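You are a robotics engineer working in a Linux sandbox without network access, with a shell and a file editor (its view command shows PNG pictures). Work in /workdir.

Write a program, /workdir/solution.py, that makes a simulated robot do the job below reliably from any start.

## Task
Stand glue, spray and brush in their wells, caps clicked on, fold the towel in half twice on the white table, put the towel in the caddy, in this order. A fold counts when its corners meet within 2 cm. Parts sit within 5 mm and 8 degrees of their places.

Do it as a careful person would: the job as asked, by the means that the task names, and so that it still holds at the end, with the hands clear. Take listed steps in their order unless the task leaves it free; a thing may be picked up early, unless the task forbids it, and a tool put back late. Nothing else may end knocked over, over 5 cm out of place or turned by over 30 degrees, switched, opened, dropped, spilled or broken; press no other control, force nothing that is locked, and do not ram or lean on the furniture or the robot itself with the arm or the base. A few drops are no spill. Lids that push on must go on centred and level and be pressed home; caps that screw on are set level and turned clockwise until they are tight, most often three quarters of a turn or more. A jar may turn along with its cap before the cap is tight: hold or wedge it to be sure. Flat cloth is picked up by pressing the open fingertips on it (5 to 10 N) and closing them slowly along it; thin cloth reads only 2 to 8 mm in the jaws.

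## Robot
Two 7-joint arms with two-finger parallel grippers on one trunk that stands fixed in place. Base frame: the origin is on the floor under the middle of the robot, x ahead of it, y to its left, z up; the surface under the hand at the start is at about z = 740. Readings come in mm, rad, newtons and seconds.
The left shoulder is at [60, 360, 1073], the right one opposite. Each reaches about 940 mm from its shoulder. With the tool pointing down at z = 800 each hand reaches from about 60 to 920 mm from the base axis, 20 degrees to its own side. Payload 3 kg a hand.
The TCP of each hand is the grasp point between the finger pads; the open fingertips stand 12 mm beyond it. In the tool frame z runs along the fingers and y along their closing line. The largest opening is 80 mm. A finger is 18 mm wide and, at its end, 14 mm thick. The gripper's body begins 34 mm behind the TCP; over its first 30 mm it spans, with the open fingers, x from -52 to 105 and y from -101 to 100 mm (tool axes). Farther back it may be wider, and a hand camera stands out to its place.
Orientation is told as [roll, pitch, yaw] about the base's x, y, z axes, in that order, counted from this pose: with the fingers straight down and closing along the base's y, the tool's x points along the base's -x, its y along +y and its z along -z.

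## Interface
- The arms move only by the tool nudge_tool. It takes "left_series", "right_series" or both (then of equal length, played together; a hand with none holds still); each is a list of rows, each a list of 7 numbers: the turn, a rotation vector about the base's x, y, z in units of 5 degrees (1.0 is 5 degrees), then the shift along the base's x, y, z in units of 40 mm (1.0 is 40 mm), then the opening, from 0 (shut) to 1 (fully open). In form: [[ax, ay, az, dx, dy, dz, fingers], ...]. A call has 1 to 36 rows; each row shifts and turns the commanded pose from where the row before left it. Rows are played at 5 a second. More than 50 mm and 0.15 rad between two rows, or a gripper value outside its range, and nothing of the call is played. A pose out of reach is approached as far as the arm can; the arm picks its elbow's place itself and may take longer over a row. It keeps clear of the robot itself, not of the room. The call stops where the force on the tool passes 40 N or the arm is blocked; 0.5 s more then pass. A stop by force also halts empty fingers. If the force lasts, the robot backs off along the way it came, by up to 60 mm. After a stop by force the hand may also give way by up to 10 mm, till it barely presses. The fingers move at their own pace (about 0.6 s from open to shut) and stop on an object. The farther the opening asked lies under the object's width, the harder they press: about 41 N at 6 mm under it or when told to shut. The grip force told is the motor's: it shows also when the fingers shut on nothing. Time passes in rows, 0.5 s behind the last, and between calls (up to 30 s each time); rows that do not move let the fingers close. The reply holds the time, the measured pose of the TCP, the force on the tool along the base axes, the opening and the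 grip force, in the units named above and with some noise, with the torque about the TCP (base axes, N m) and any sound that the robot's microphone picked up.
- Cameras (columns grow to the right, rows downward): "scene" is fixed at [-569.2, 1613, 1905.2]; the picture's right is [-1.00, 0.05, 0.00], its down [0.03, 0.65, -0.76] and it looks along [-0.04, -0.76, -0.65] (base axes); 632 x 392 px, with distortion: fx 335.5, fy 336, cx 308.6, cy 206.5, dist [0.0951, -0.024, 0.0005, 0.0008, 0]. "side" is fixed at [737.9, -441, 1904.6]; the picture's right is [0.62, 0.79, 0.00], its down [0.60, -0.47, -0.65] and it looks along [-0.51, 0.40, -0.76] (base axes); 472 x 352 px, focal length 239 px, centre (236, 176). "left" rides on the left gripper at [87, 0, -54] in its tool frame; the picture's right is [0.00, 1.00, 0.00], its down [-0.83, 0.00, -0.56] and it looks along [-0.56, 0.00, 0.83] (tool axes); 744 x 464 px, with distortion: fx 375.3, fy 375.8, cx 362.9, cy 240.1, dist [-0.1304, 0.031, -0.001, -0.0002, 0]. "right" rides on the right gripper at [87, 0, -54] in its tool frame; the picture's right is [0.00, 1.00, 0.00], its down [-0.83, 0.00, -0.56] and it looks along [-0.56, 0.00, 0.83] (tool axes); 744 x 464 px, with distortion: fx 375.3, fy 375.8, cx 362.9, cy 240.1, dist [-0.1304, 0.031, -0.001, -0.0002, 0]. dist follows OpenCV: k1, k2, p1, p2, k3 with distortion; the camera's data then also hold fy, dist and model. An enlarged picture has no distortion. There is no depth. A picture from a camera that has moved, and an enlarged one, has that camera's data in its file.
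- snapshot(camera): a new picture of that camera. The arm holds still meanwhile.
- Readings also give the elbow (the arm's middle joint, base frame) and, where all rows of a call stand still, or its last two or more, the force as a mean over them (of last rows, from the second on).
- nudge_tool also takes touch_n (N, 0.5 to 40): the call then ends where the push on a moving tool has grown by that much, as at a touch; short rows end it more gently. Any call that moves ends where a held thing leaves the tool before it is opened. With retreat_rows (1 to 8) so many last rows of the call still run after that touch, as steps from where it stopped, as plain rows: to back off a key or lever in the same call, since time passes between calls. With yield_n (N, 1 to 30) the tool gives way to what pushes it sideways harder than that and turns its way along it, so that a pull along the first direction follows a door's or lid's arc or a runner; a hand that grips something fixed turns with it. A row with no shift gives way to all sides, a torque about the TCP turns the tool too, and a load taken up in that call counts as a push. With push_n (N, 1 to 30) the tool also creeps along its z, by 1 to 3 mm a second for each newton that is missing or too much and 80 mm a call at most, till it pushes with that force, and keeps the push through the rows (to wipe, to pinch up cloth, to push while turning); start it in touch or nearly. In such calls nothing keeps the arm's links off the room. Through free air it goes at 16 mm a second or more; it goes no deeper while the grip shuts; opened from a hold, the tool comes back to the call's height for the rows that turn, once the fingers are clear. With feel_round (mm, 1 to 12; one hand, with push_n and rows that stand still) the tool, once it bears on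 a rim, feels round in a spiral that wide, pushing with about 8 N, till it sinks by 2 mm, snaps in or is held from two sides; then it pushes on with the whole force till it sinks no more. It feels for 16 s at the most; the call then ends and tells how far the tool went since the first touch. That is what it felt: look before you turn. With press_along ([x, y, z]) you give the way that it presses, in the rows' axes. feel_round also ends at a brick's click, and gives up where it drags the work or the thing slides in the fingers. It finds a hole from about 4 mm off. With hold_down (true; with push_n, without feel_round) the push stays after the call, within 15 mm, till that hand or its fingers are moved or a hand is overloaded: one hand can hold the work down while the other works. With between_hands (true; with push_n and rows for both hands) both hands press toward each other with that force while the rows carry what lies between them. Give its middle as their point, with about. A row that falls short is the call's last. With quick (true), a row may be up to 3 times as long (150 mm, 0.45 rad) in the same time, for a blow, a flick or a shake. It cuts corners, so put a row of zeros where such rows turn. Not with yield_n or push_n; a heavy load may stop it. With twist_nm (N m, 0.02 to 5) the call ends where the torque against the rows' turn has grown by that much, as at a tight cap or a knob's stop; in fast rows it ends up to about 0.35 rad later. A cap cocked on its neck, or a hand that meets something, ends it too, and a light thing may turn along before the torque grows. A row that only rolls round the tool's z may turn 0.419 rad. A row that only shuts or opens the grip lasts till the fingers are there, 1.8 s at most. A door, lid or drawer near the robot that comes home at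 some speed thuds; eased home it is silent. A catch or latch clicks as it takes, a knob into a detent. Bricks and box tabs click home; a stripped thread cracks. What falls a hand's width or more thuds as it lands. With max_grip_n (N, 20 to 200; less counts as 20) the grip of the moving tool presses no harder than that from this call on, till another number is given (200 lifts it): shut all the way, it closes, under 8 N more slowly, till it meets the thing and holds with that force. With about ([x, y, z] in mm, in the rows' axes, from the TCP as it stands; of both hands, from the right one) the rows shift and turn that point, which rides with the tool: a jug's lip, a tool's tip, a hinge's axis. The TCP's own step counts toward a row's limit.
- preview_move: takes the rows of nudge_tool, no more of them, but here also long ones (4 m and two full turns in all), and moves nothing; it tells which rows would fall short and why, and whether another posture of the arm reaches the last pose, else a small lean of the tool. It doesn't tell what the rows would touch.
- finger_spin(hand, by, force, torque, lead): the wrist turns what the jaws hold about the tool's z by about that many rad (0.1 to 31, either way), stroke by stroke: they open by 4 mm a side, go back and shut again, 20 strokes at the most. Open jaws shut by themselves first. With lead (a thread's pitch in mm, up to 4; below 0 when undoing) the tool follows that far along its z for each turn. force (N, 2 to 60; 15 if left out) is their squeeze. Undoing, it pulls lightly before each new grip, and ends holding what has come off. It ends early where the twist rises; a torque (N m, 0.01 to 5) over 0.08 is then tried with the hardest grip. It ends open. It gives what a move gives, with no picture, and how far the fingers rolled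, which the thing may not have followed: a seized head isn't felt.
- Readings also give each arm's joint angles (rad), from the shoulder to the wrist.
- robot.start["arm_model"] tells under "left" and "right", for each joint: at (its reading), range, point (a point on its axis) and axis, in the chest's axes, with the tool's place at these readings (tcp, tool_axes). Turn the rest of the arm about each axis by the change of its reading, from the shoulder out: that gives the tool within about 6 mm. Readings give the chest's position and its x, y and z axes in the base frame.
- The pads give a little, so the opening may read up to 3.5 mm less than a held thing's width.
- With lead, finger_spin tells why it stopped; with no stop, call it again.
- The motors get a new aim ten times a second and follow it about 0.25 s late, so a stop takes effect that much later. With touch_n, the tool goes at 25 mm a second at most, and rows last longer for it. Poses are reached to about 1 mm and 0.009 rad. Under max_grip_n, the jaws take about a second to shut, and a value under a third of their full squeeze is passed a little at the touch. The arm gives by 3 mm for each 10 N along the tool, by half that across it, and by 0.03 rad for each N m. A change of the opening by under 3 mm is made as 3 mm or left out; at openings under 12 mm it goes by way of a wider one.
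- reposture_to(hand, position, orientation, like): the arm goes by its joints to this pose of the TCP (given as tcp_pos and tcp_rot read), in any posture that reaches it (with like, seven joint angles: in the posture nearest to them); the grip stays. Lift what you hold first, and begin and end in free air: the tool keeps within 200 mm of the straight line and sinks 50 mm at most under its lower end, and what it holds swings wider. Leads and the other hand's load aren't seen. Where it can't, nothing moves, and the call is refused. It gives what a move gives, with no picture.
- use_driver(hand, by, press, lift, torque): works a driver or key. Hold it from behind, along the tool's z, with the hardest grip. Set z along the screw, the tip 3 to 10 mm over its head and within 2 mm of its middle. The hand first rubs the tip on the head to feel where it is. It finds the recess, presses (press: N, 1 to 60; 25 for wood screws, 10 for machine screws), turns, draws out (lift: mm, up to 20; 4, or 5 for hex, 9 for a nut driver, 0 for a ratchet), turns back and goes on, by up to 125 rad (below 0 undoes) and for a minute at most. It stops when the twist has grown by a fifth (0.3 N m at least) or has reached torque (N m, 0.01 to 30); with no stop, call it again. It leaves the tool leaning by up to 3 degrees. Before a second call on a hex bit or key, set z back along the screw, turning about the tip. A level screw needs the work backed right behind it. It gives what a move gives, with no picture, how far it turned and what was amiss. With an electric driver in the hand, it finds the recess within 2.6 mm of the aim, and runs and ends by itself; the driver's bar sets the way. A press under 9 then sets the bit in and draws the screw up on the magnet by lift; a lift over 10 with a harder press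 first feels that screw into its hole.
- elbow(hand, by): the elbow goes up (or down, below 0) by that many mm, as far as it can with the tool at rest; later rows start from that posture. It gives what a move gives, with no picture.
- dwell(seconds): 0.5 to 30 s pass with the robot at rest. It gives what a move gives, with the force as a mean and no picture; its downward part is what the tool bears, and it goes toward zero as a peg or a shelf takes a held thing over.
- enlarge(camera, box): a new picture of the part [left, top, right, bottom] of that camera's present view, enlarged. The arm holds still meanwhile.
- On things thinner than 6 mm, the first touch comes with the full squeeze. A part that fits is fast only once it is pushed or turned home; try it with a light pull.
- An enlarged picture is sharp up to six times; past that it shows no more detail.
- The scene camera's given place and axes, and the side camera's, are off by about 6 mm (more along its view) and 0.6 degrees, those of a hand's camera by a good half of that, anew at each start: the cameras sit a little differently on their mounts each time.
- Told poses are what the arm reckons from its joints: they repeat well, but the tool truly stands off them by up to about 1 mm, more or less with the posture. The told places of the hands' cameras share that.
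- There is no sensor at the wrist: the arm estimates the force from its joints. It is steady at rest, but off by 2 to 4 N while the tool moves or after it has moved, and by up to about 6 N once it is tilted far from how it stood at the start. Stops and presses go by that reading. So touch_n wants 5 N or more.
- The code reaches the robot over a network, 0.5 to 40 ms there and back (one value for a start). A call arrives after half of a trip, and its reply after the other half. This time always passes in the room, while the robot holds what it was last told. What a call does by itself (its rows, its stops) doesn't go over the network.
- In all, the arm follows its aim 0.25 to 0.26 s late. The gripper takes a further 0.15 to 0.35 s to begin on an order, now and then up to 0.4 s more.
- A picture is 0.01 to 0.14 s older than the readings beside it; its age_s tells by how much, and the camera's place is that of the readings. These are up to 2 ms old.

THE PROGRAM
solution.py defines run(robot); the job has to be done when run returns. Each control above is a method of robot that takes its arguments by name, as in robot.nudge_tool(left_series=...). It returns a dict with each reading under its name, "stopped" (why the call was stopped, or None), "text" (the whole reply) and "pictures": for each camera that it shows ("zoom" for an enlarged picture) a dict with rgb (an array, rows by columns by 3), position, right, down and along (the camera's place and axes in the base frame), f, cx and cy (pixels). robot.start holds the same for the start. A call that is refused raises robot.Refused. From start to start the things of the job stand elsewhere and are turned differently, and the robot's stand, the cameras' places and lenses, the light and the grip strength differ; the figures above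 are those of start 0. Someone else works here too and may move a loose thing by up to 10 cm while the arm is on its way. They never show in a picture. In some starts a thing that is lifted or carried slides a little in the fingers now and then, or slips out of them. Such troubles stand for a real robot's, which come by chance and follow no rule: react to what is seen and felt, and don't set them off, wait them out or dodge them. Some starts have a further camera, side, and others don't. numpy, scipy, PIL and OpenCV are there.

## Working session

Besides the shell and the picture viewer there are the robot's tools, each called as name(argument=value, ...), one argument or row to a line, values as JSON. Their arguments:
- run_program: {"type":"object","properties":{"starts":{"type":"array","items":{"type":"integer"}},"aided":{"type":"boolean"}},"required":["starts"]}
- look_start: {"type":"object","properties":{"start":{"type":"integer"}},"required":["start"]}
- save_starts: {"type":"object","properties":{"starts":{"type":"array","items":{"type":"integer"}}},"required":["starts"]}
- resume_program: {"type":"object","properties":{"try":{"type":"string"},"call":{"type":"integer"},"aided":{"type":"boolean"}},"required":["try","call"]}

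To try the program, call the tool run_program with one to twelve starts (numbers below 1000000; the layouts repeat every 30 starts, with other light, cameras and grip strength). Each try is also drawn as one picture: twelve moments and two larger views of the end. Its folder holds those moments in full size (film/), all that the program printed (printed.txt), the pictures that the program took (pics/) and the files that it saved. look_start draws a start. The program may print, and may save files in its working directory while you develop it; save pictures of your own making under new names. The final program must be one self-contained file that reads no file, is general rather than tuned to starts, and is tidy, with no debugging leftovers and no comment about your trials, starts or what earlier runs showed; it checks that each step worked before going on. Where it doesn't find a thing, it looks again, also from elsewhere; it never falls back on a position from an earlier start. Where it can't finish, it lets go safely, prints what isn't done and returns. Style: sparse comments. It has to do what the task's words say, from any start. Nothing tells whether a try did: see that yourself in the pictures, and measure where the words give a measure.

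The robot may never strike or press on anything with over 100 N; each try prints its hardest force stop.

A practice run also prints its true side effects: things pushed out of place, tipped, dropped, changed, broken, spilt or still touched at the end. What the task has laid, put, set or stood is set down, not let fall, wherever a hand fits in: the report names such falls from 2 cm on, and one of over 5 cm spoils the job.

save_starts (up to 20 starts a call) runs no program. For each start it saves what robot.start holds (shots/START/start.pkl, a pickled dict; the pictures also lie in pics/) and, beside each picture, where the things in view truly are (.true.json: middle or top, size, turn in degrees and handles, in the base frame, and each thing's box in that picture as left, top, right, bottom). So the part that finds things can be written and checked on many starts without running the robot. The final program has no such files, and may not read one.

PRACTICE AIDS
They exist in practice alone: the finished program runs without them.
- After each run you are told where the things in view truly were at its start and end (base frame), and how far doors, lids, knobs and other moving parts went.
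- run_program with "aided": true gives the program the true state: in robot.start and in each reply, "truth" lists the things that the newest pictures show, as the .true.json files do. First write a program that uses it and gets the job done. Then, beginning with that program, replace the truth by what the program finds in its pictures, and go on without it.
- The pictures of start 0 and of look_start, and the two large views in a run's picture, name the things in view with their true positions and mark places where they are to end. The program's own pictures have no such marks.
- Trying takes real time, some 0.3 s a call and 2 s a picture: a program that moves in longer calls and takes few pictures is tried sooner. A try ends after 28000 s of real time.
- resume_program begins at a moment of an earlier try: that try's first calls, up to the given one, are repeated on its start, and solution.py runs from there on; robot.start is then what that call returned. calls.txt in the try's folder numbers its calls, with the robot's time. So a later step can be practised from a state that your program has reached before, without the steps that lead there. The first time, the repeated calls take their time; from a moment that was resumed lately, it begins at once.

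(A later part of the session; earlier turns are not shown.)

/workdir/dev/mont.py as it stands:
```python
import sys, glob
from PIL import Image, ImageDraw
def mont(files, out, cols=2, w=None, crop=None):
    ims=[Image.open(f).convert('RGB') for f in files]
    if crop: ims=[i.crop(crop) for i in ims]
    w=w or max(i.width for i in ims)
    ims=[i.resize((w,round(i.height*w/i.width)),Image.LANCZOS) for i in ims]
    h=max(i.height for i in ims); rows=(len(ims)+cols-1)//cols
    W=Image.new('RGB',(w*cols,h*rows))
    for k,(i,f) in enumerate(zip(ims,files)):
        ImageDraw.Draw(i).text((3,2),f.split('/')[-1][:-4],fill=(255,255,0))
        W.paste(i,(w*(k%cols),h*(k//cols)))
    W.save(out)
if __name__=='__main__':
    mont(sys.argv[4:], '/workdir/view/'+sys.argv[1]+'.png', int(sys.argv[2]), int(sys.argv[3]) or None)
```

View /workdir/view/a101.png

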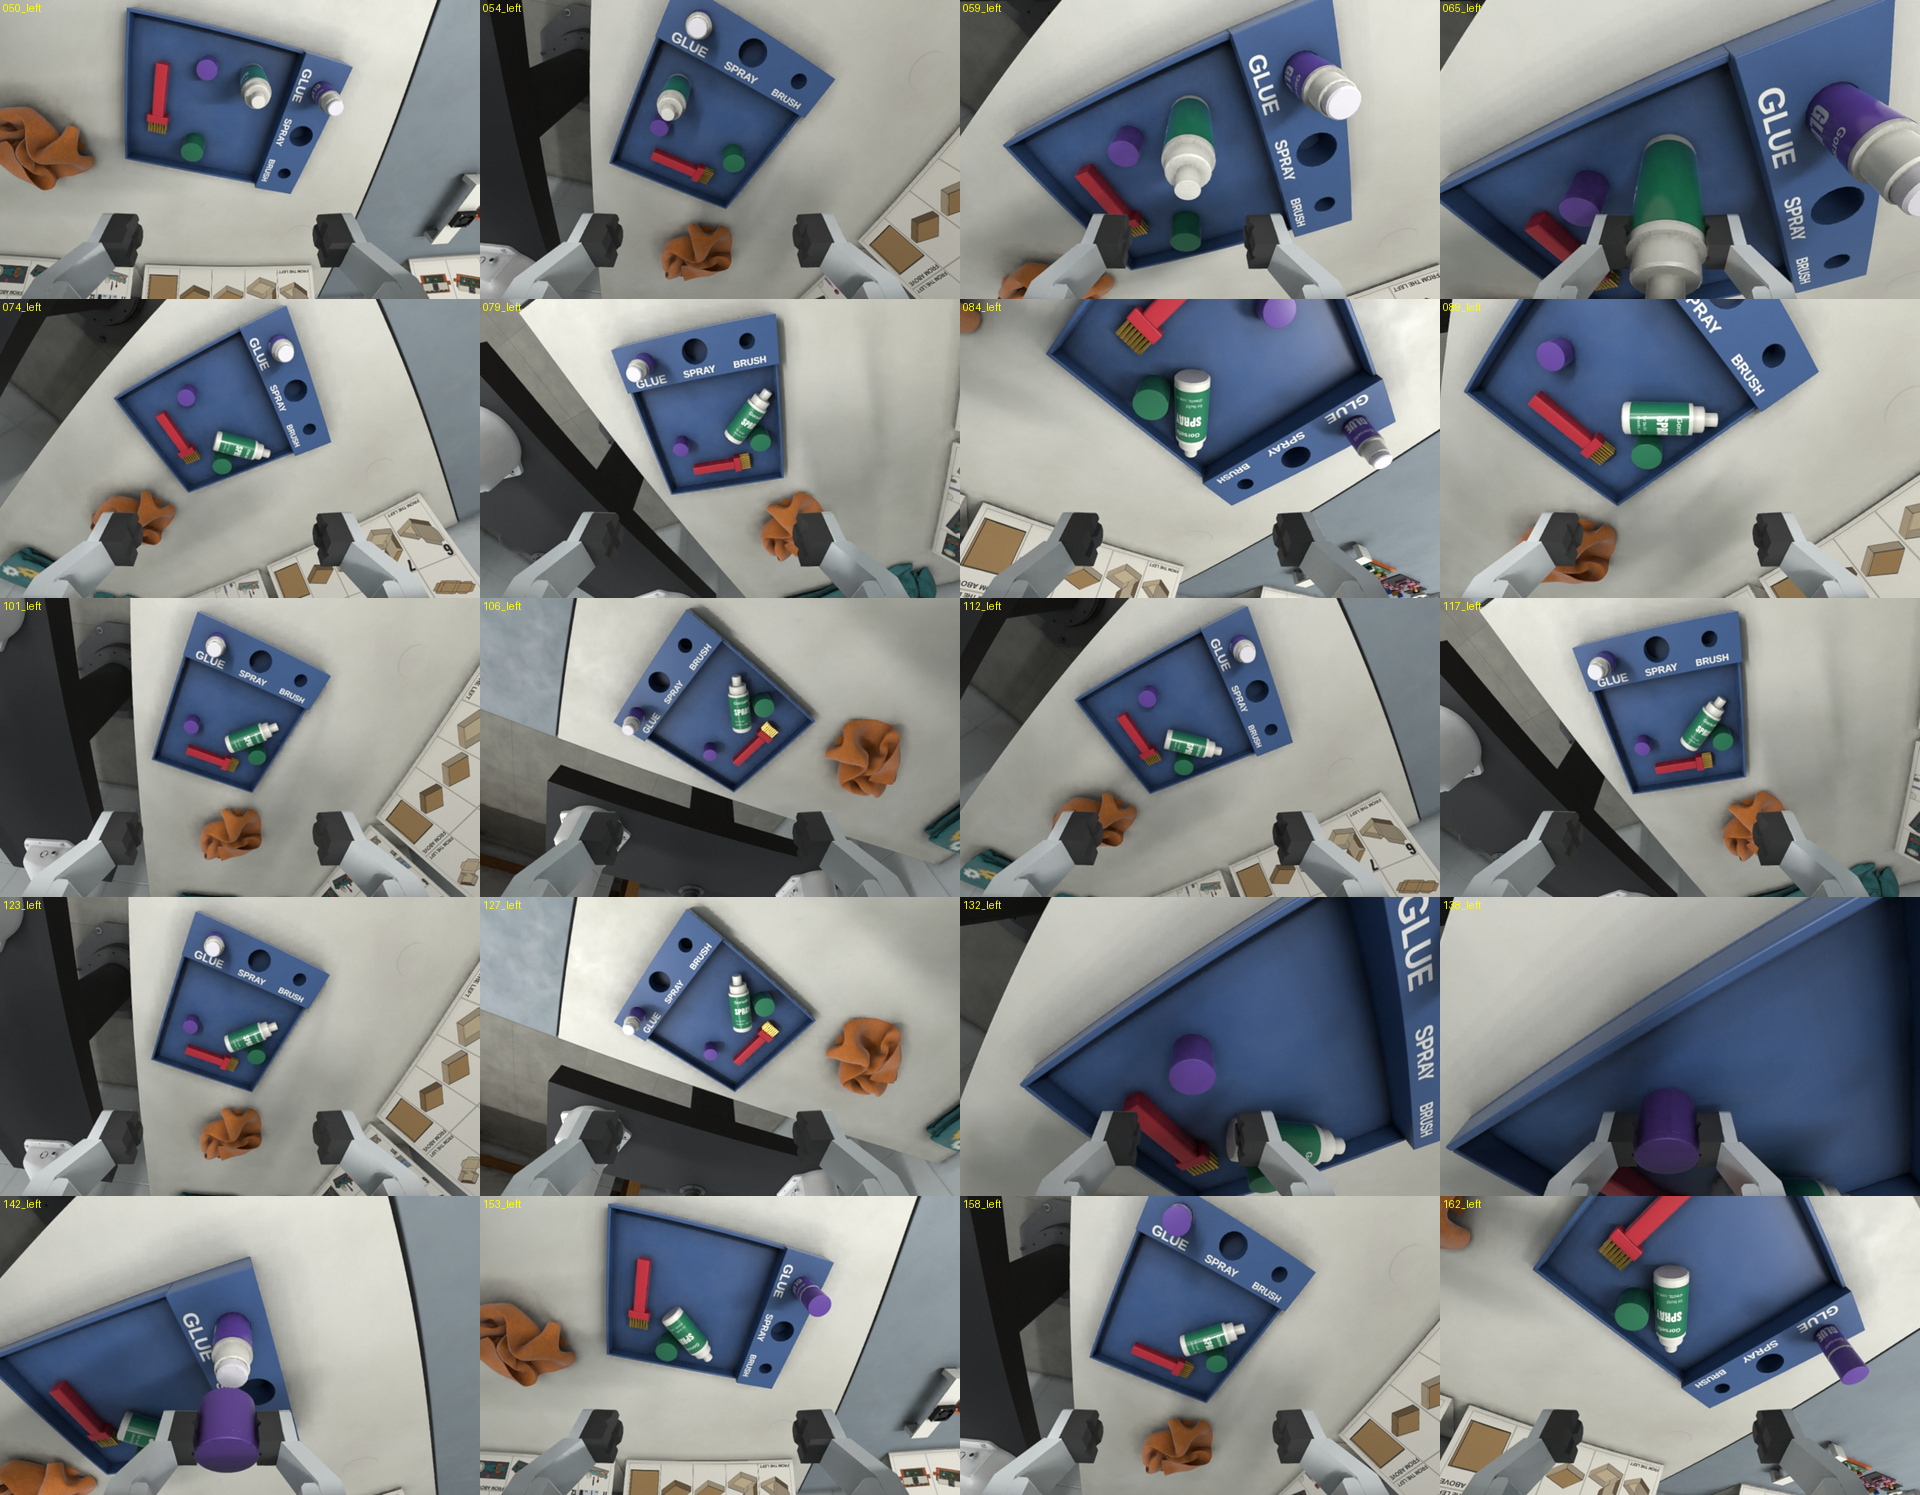

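View /workdir/view/b101.png

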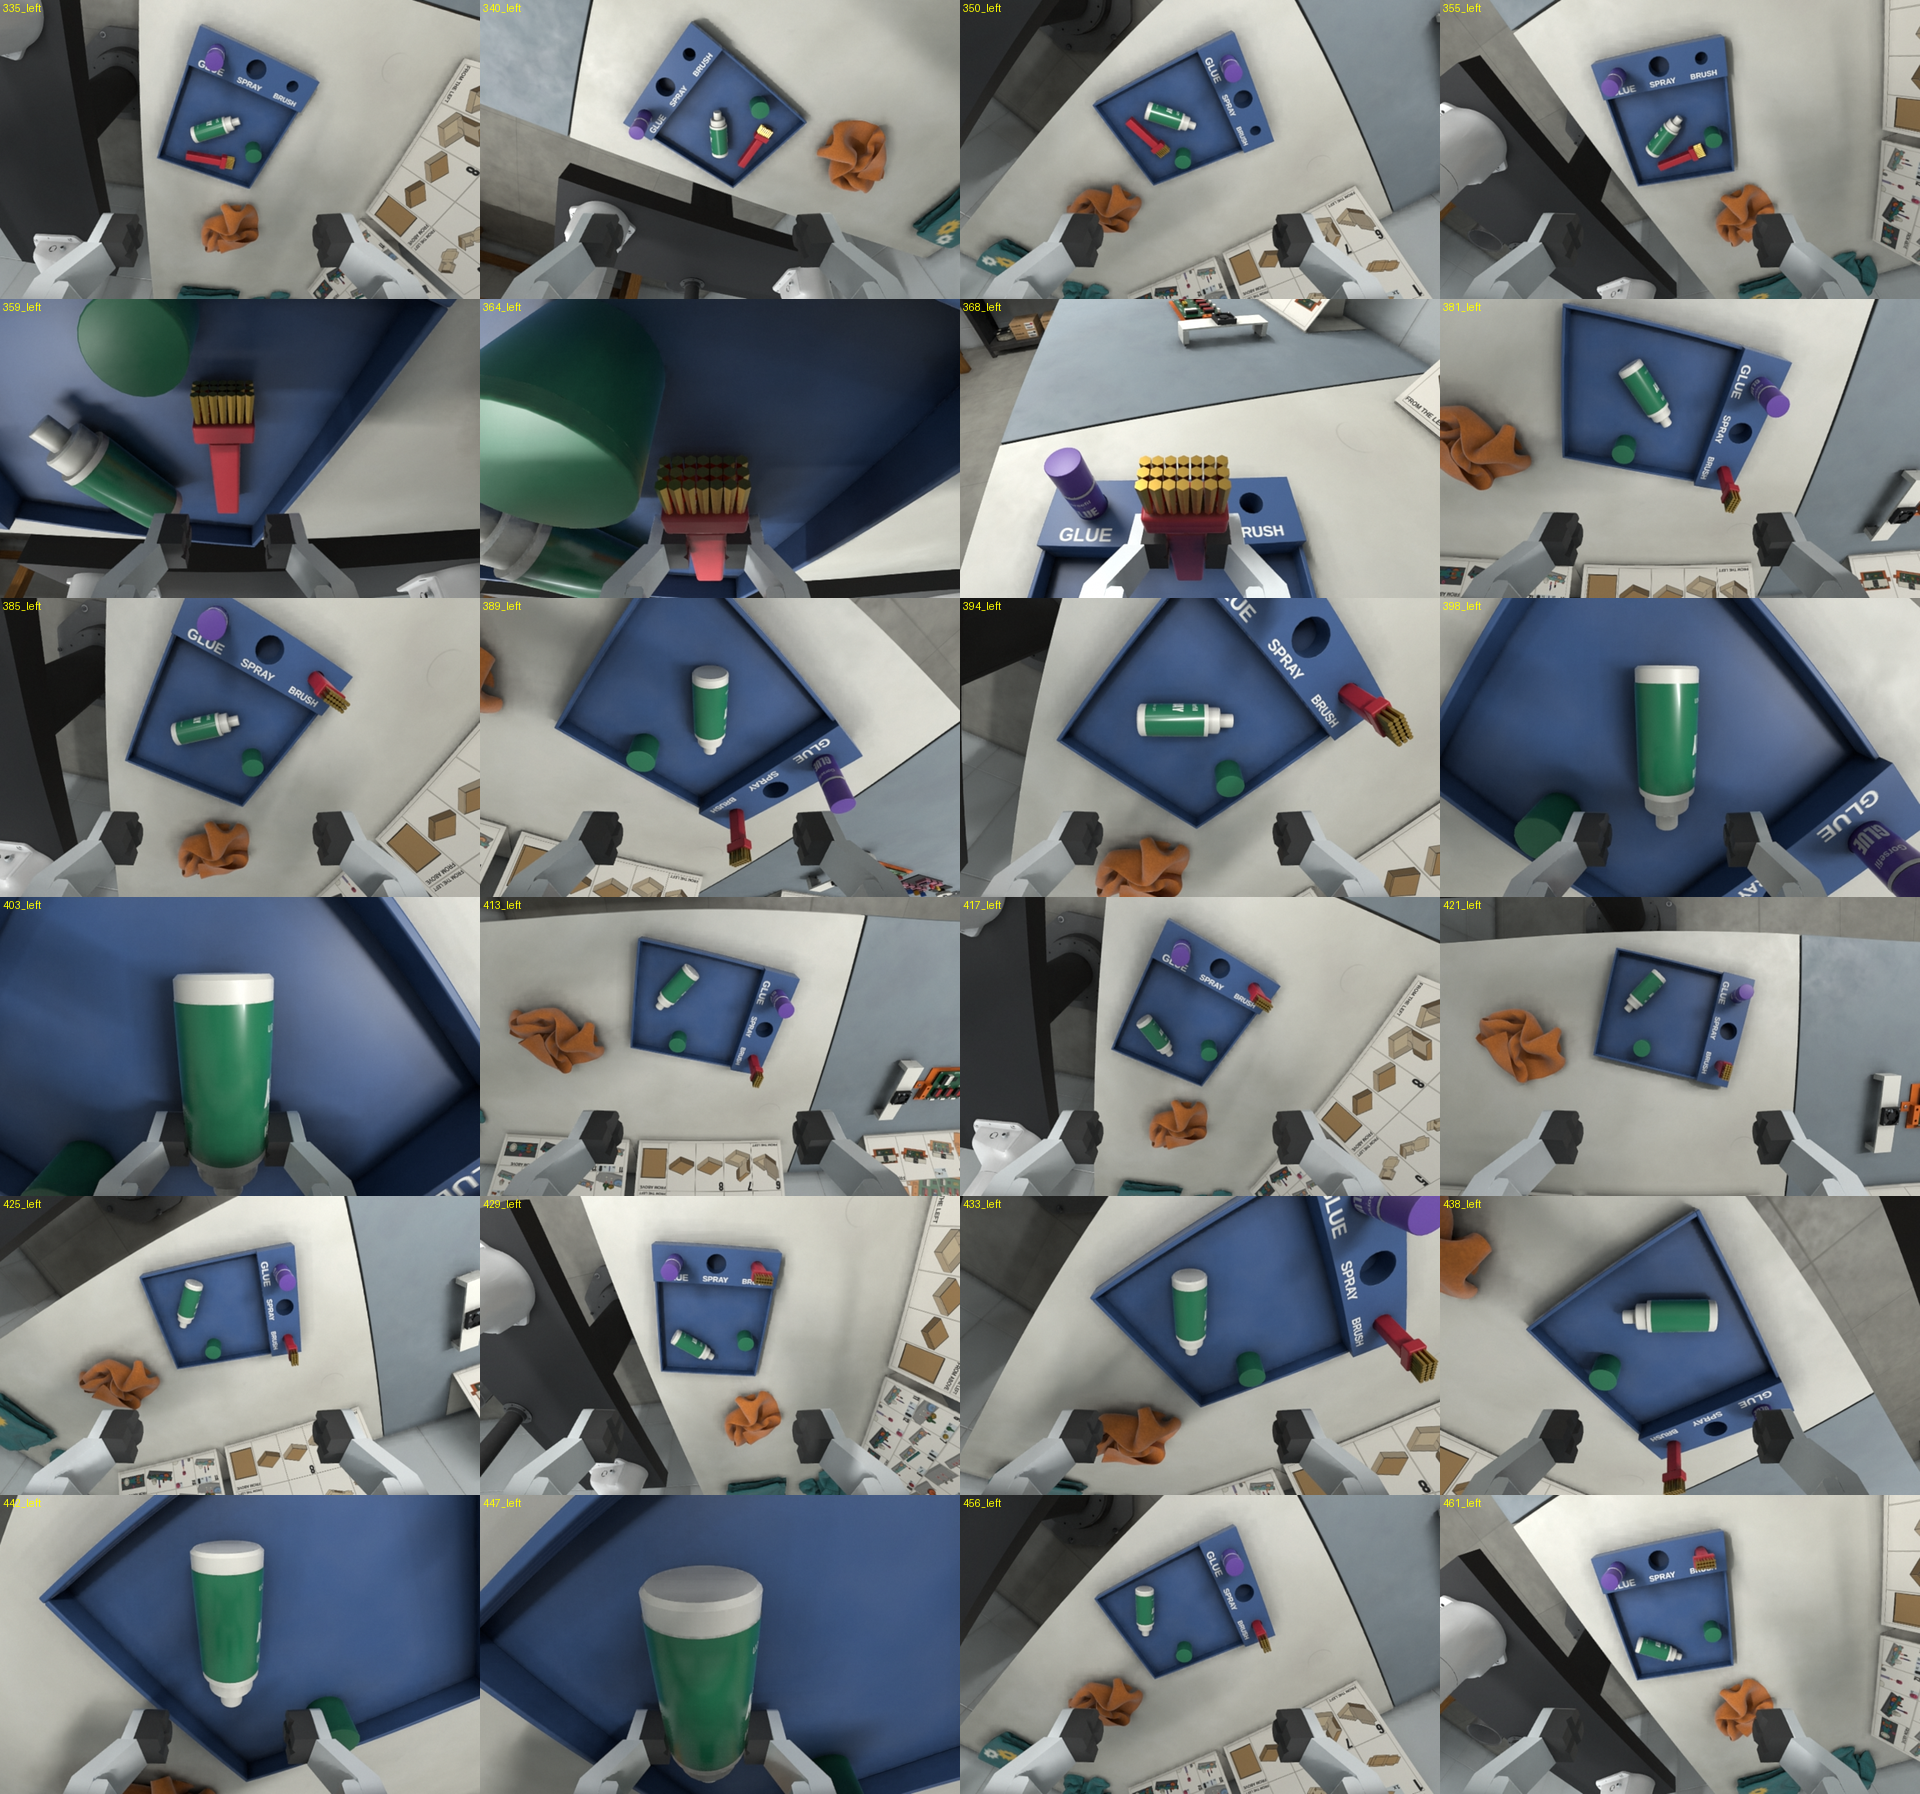

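```bash
cd /workdir && p=runs/125_start101/pics; python3 dev/mont.py a101 4 480 $(for n in 162 167 178 187 191 202 212 222 226 230 235 246 254 259 269 279 289 293 297 301 312 321 325 335; do echo $p/${n}_left.png; done); grep -n "def resting" -A22 src/c_things.py; grep -n "def moved" -A8 src/c_things.py;  grep -n "def discs" -A10 src/c_things.py; grep -n "def skin" -A8 src/c_things.py; grep -n "class Caddy" -A45 src/c_things.py
```

```text
306:def resting(name, caddy, q):
307-    """A thing with its coloured middle over q: upright, or with its top toward q[2], then lifted, raised and rolled."""
308-    thing = Thing(name, at(q, 0))
309-    ground = float(caddy.level(thing.p))
310-    if len(q) == 2:
311-        sunk = name in WELLS and any(norm(at(caddy.well(w), 0) - thing.p) < 6 for w in WELLS)
312-        return Thing(name, at(q, FLOOR if sunk else ground))
313-    lift, pitch, roll = (*q, 0, 0, 0)[3:6]
314-    across = np.cross(toward(q[2]), UP)
315-    axes = turn(across, pitch) @ np.column_stack([UP, across, toward(q[2])]) @ turn(UP, roll)
316-    ground = FLOOR if ground == RIM or len(q) > 3 else ground
317-    return Thing(name, at(q, ground + lift + thing.radius) - thing.middle * axes[:, 2], axes)
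318-
319-
320-def open_end_down(cap, views):
321-    """The cap or the cap turned end for end, as the shading of its ends tells: the open one is dark inside."""
322-    votes = []
323-    for view, (z, way) in itertools.product(views, ((0, -1), (cap.height, 1))):
324-        seen = cap.refined(view, np.diag([1.5, 1.5, 0, 0, 0, 0.03]), cap.centre())
325-        facing = way * unit(view.eye - cap.centre()) @ cap.axes[:, 2]
326-        light = np.where(view.open, np.log(view.image.mean(2) + 0.02), np.nan).astype(np.float32)
327-        rings = view.sample(light, seen.place([drum(f * cap.radius, z, z) for f in (0.3, 0.55, 0.85, 0.93)]), np.nan)
328-        if facing > 0.3 and np.isfinite(rings).all():
165:    def moved(self, by, pivot):
166-        spin = spun(by[3:])
167-        return Thing(self.name, pivot + by[:3] + spin @ (self.p - pivot), spin @ self.axes, self.parts)
168-
169-    def carried(self, start, end):
170-        """Where it is once the hand that holds it has gone from one pose to another."""
171-        return self.moved(np.r_[end[0] - start[0], twist(start[1], end[1])], start[0])
172-
173-    def discs(self):
173:    def discs(self):
174-        """Level discs (x, y, top, radius) that cover it from above."""
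175-        rows = []
176-        for _, corners in self.parts:
177-            radius = np.hypot(corners[:, 0], corners[:, 1]).max()
178-            for z in np.linspace(corners[:, 2].min(), corners[:, 2].max(), 2 + int(np.ptp(corners[:, 2]) / 8)):
179-                rows.append([*self.place((0, 0, z)) + UP * radius * math.sin(math.radians(self.lean())), radius])
180-        return np.array(rows)
181-
182-    def hulls(self, view):
183-        """Colour, corners and their pixels for each part's outline, from the farthest part to the nearest."""
159:    def skin(self):
160-        return self.place(np.vstack([corners for _, corners in self.parts]))
161-
162-    def lean(self):
163-        return math.degrees(math.acos(np.clip(self.axes[2, 2], -1, 1)))
164-
165-    def moved(self, by, pivot):
166-        spin = spun(by[3:])
167-        return Thing(self.name, pivot + by[:3] + spin @ (self.p - pivot), spin @ self.axes, self.parts)
24:class Caddy:
25-    """The caddy at x, y (the middle of its tray) and yaw."""
26-
27-    POINTS, NORMALS, IN_WELL = caddy_edges()
28-
29-    def __init__(self, pose):
30-        self.pose, self.origin, self.axes = vec(*pose), at(pose, 0), turn(UP, pose[2])
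31-        self.normals = self.NORMALS @ self.axes.T
32-
33-    def place(self, local):
34-        return np.asarray(local, float) @ self.axes.T + self.origin
35-
36-    def local(self, points):
37-        return (points - self.origin) @ self.axes
38-
39-    def well(self, name):
40-        return self.place((*WELLS[name][:2], FLOOR))
41-
42-    def level(self, points, margin=0.0):
43-        """Height of the caddy or the table under the points."""
44-        x, y, _ = np.moveaxis(self.local(points), -1, 0)
45-        inside = (abs(x) < 110 + margin) & (abs(y - 30) < 140 + margin)
46-        return np.select([~inside, y > 106 - margin, np.maximum(abs(x), abs(y)) > 104 - margin], [TABLE, BLOCK, RIM], FLOOR)
47-
48-    def points(self, view):
49-        """The edges that show against their background: of a side that faces the camera, that is its foot."""
50-        points = self.place(self.POINTS)
51-        points[~self.IN_WELL & (np.sum((view.eye - points) * self.normals, 1) > 0), 2] = TABLE
52-        return points
53-
54-    def contrast(self, view, light, gap):
55-        """How well the outer edges show, and how well those of the wells do."""
56-        rise = [view.sample(light, (self.points(view) + d * self.normals)[None], np.nan)[0] for d in (-gap, gap)]
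57-        rise = np.nan_to_num(np.clip(rise[1] - rise[0], -0.2, 0.7))
58-        return float(rise[~self.IN_WELL].mean()), float(rise[self.IN_WELL].mean())
59-
60-    def snapped(self, view):
61-        """The pose nearby that suits this picture best, as a first guess for its edges."""
62-        light = np.where(view.open, np.log(view.image.mean(2) + 0.05), np.nan).astype(np.float32)
63-        pose = self.pose
64-        for gap, steps in ((8, (4, 4, 2)), (4, (2, 2, 1)), (2, (1, 1, 0.5))):
65-            pose, _ = climb(lambda q: np.dot(Caddy(q).contrast(view, light, gap), (1, 0.3)), pose, steps, 2)
66-        return Caddy(pose), Caddy(pose).contrast(view, light, 3)
67-
68-    def observe(self, view, reach, hidden):
69-        points = self.points(view)
```

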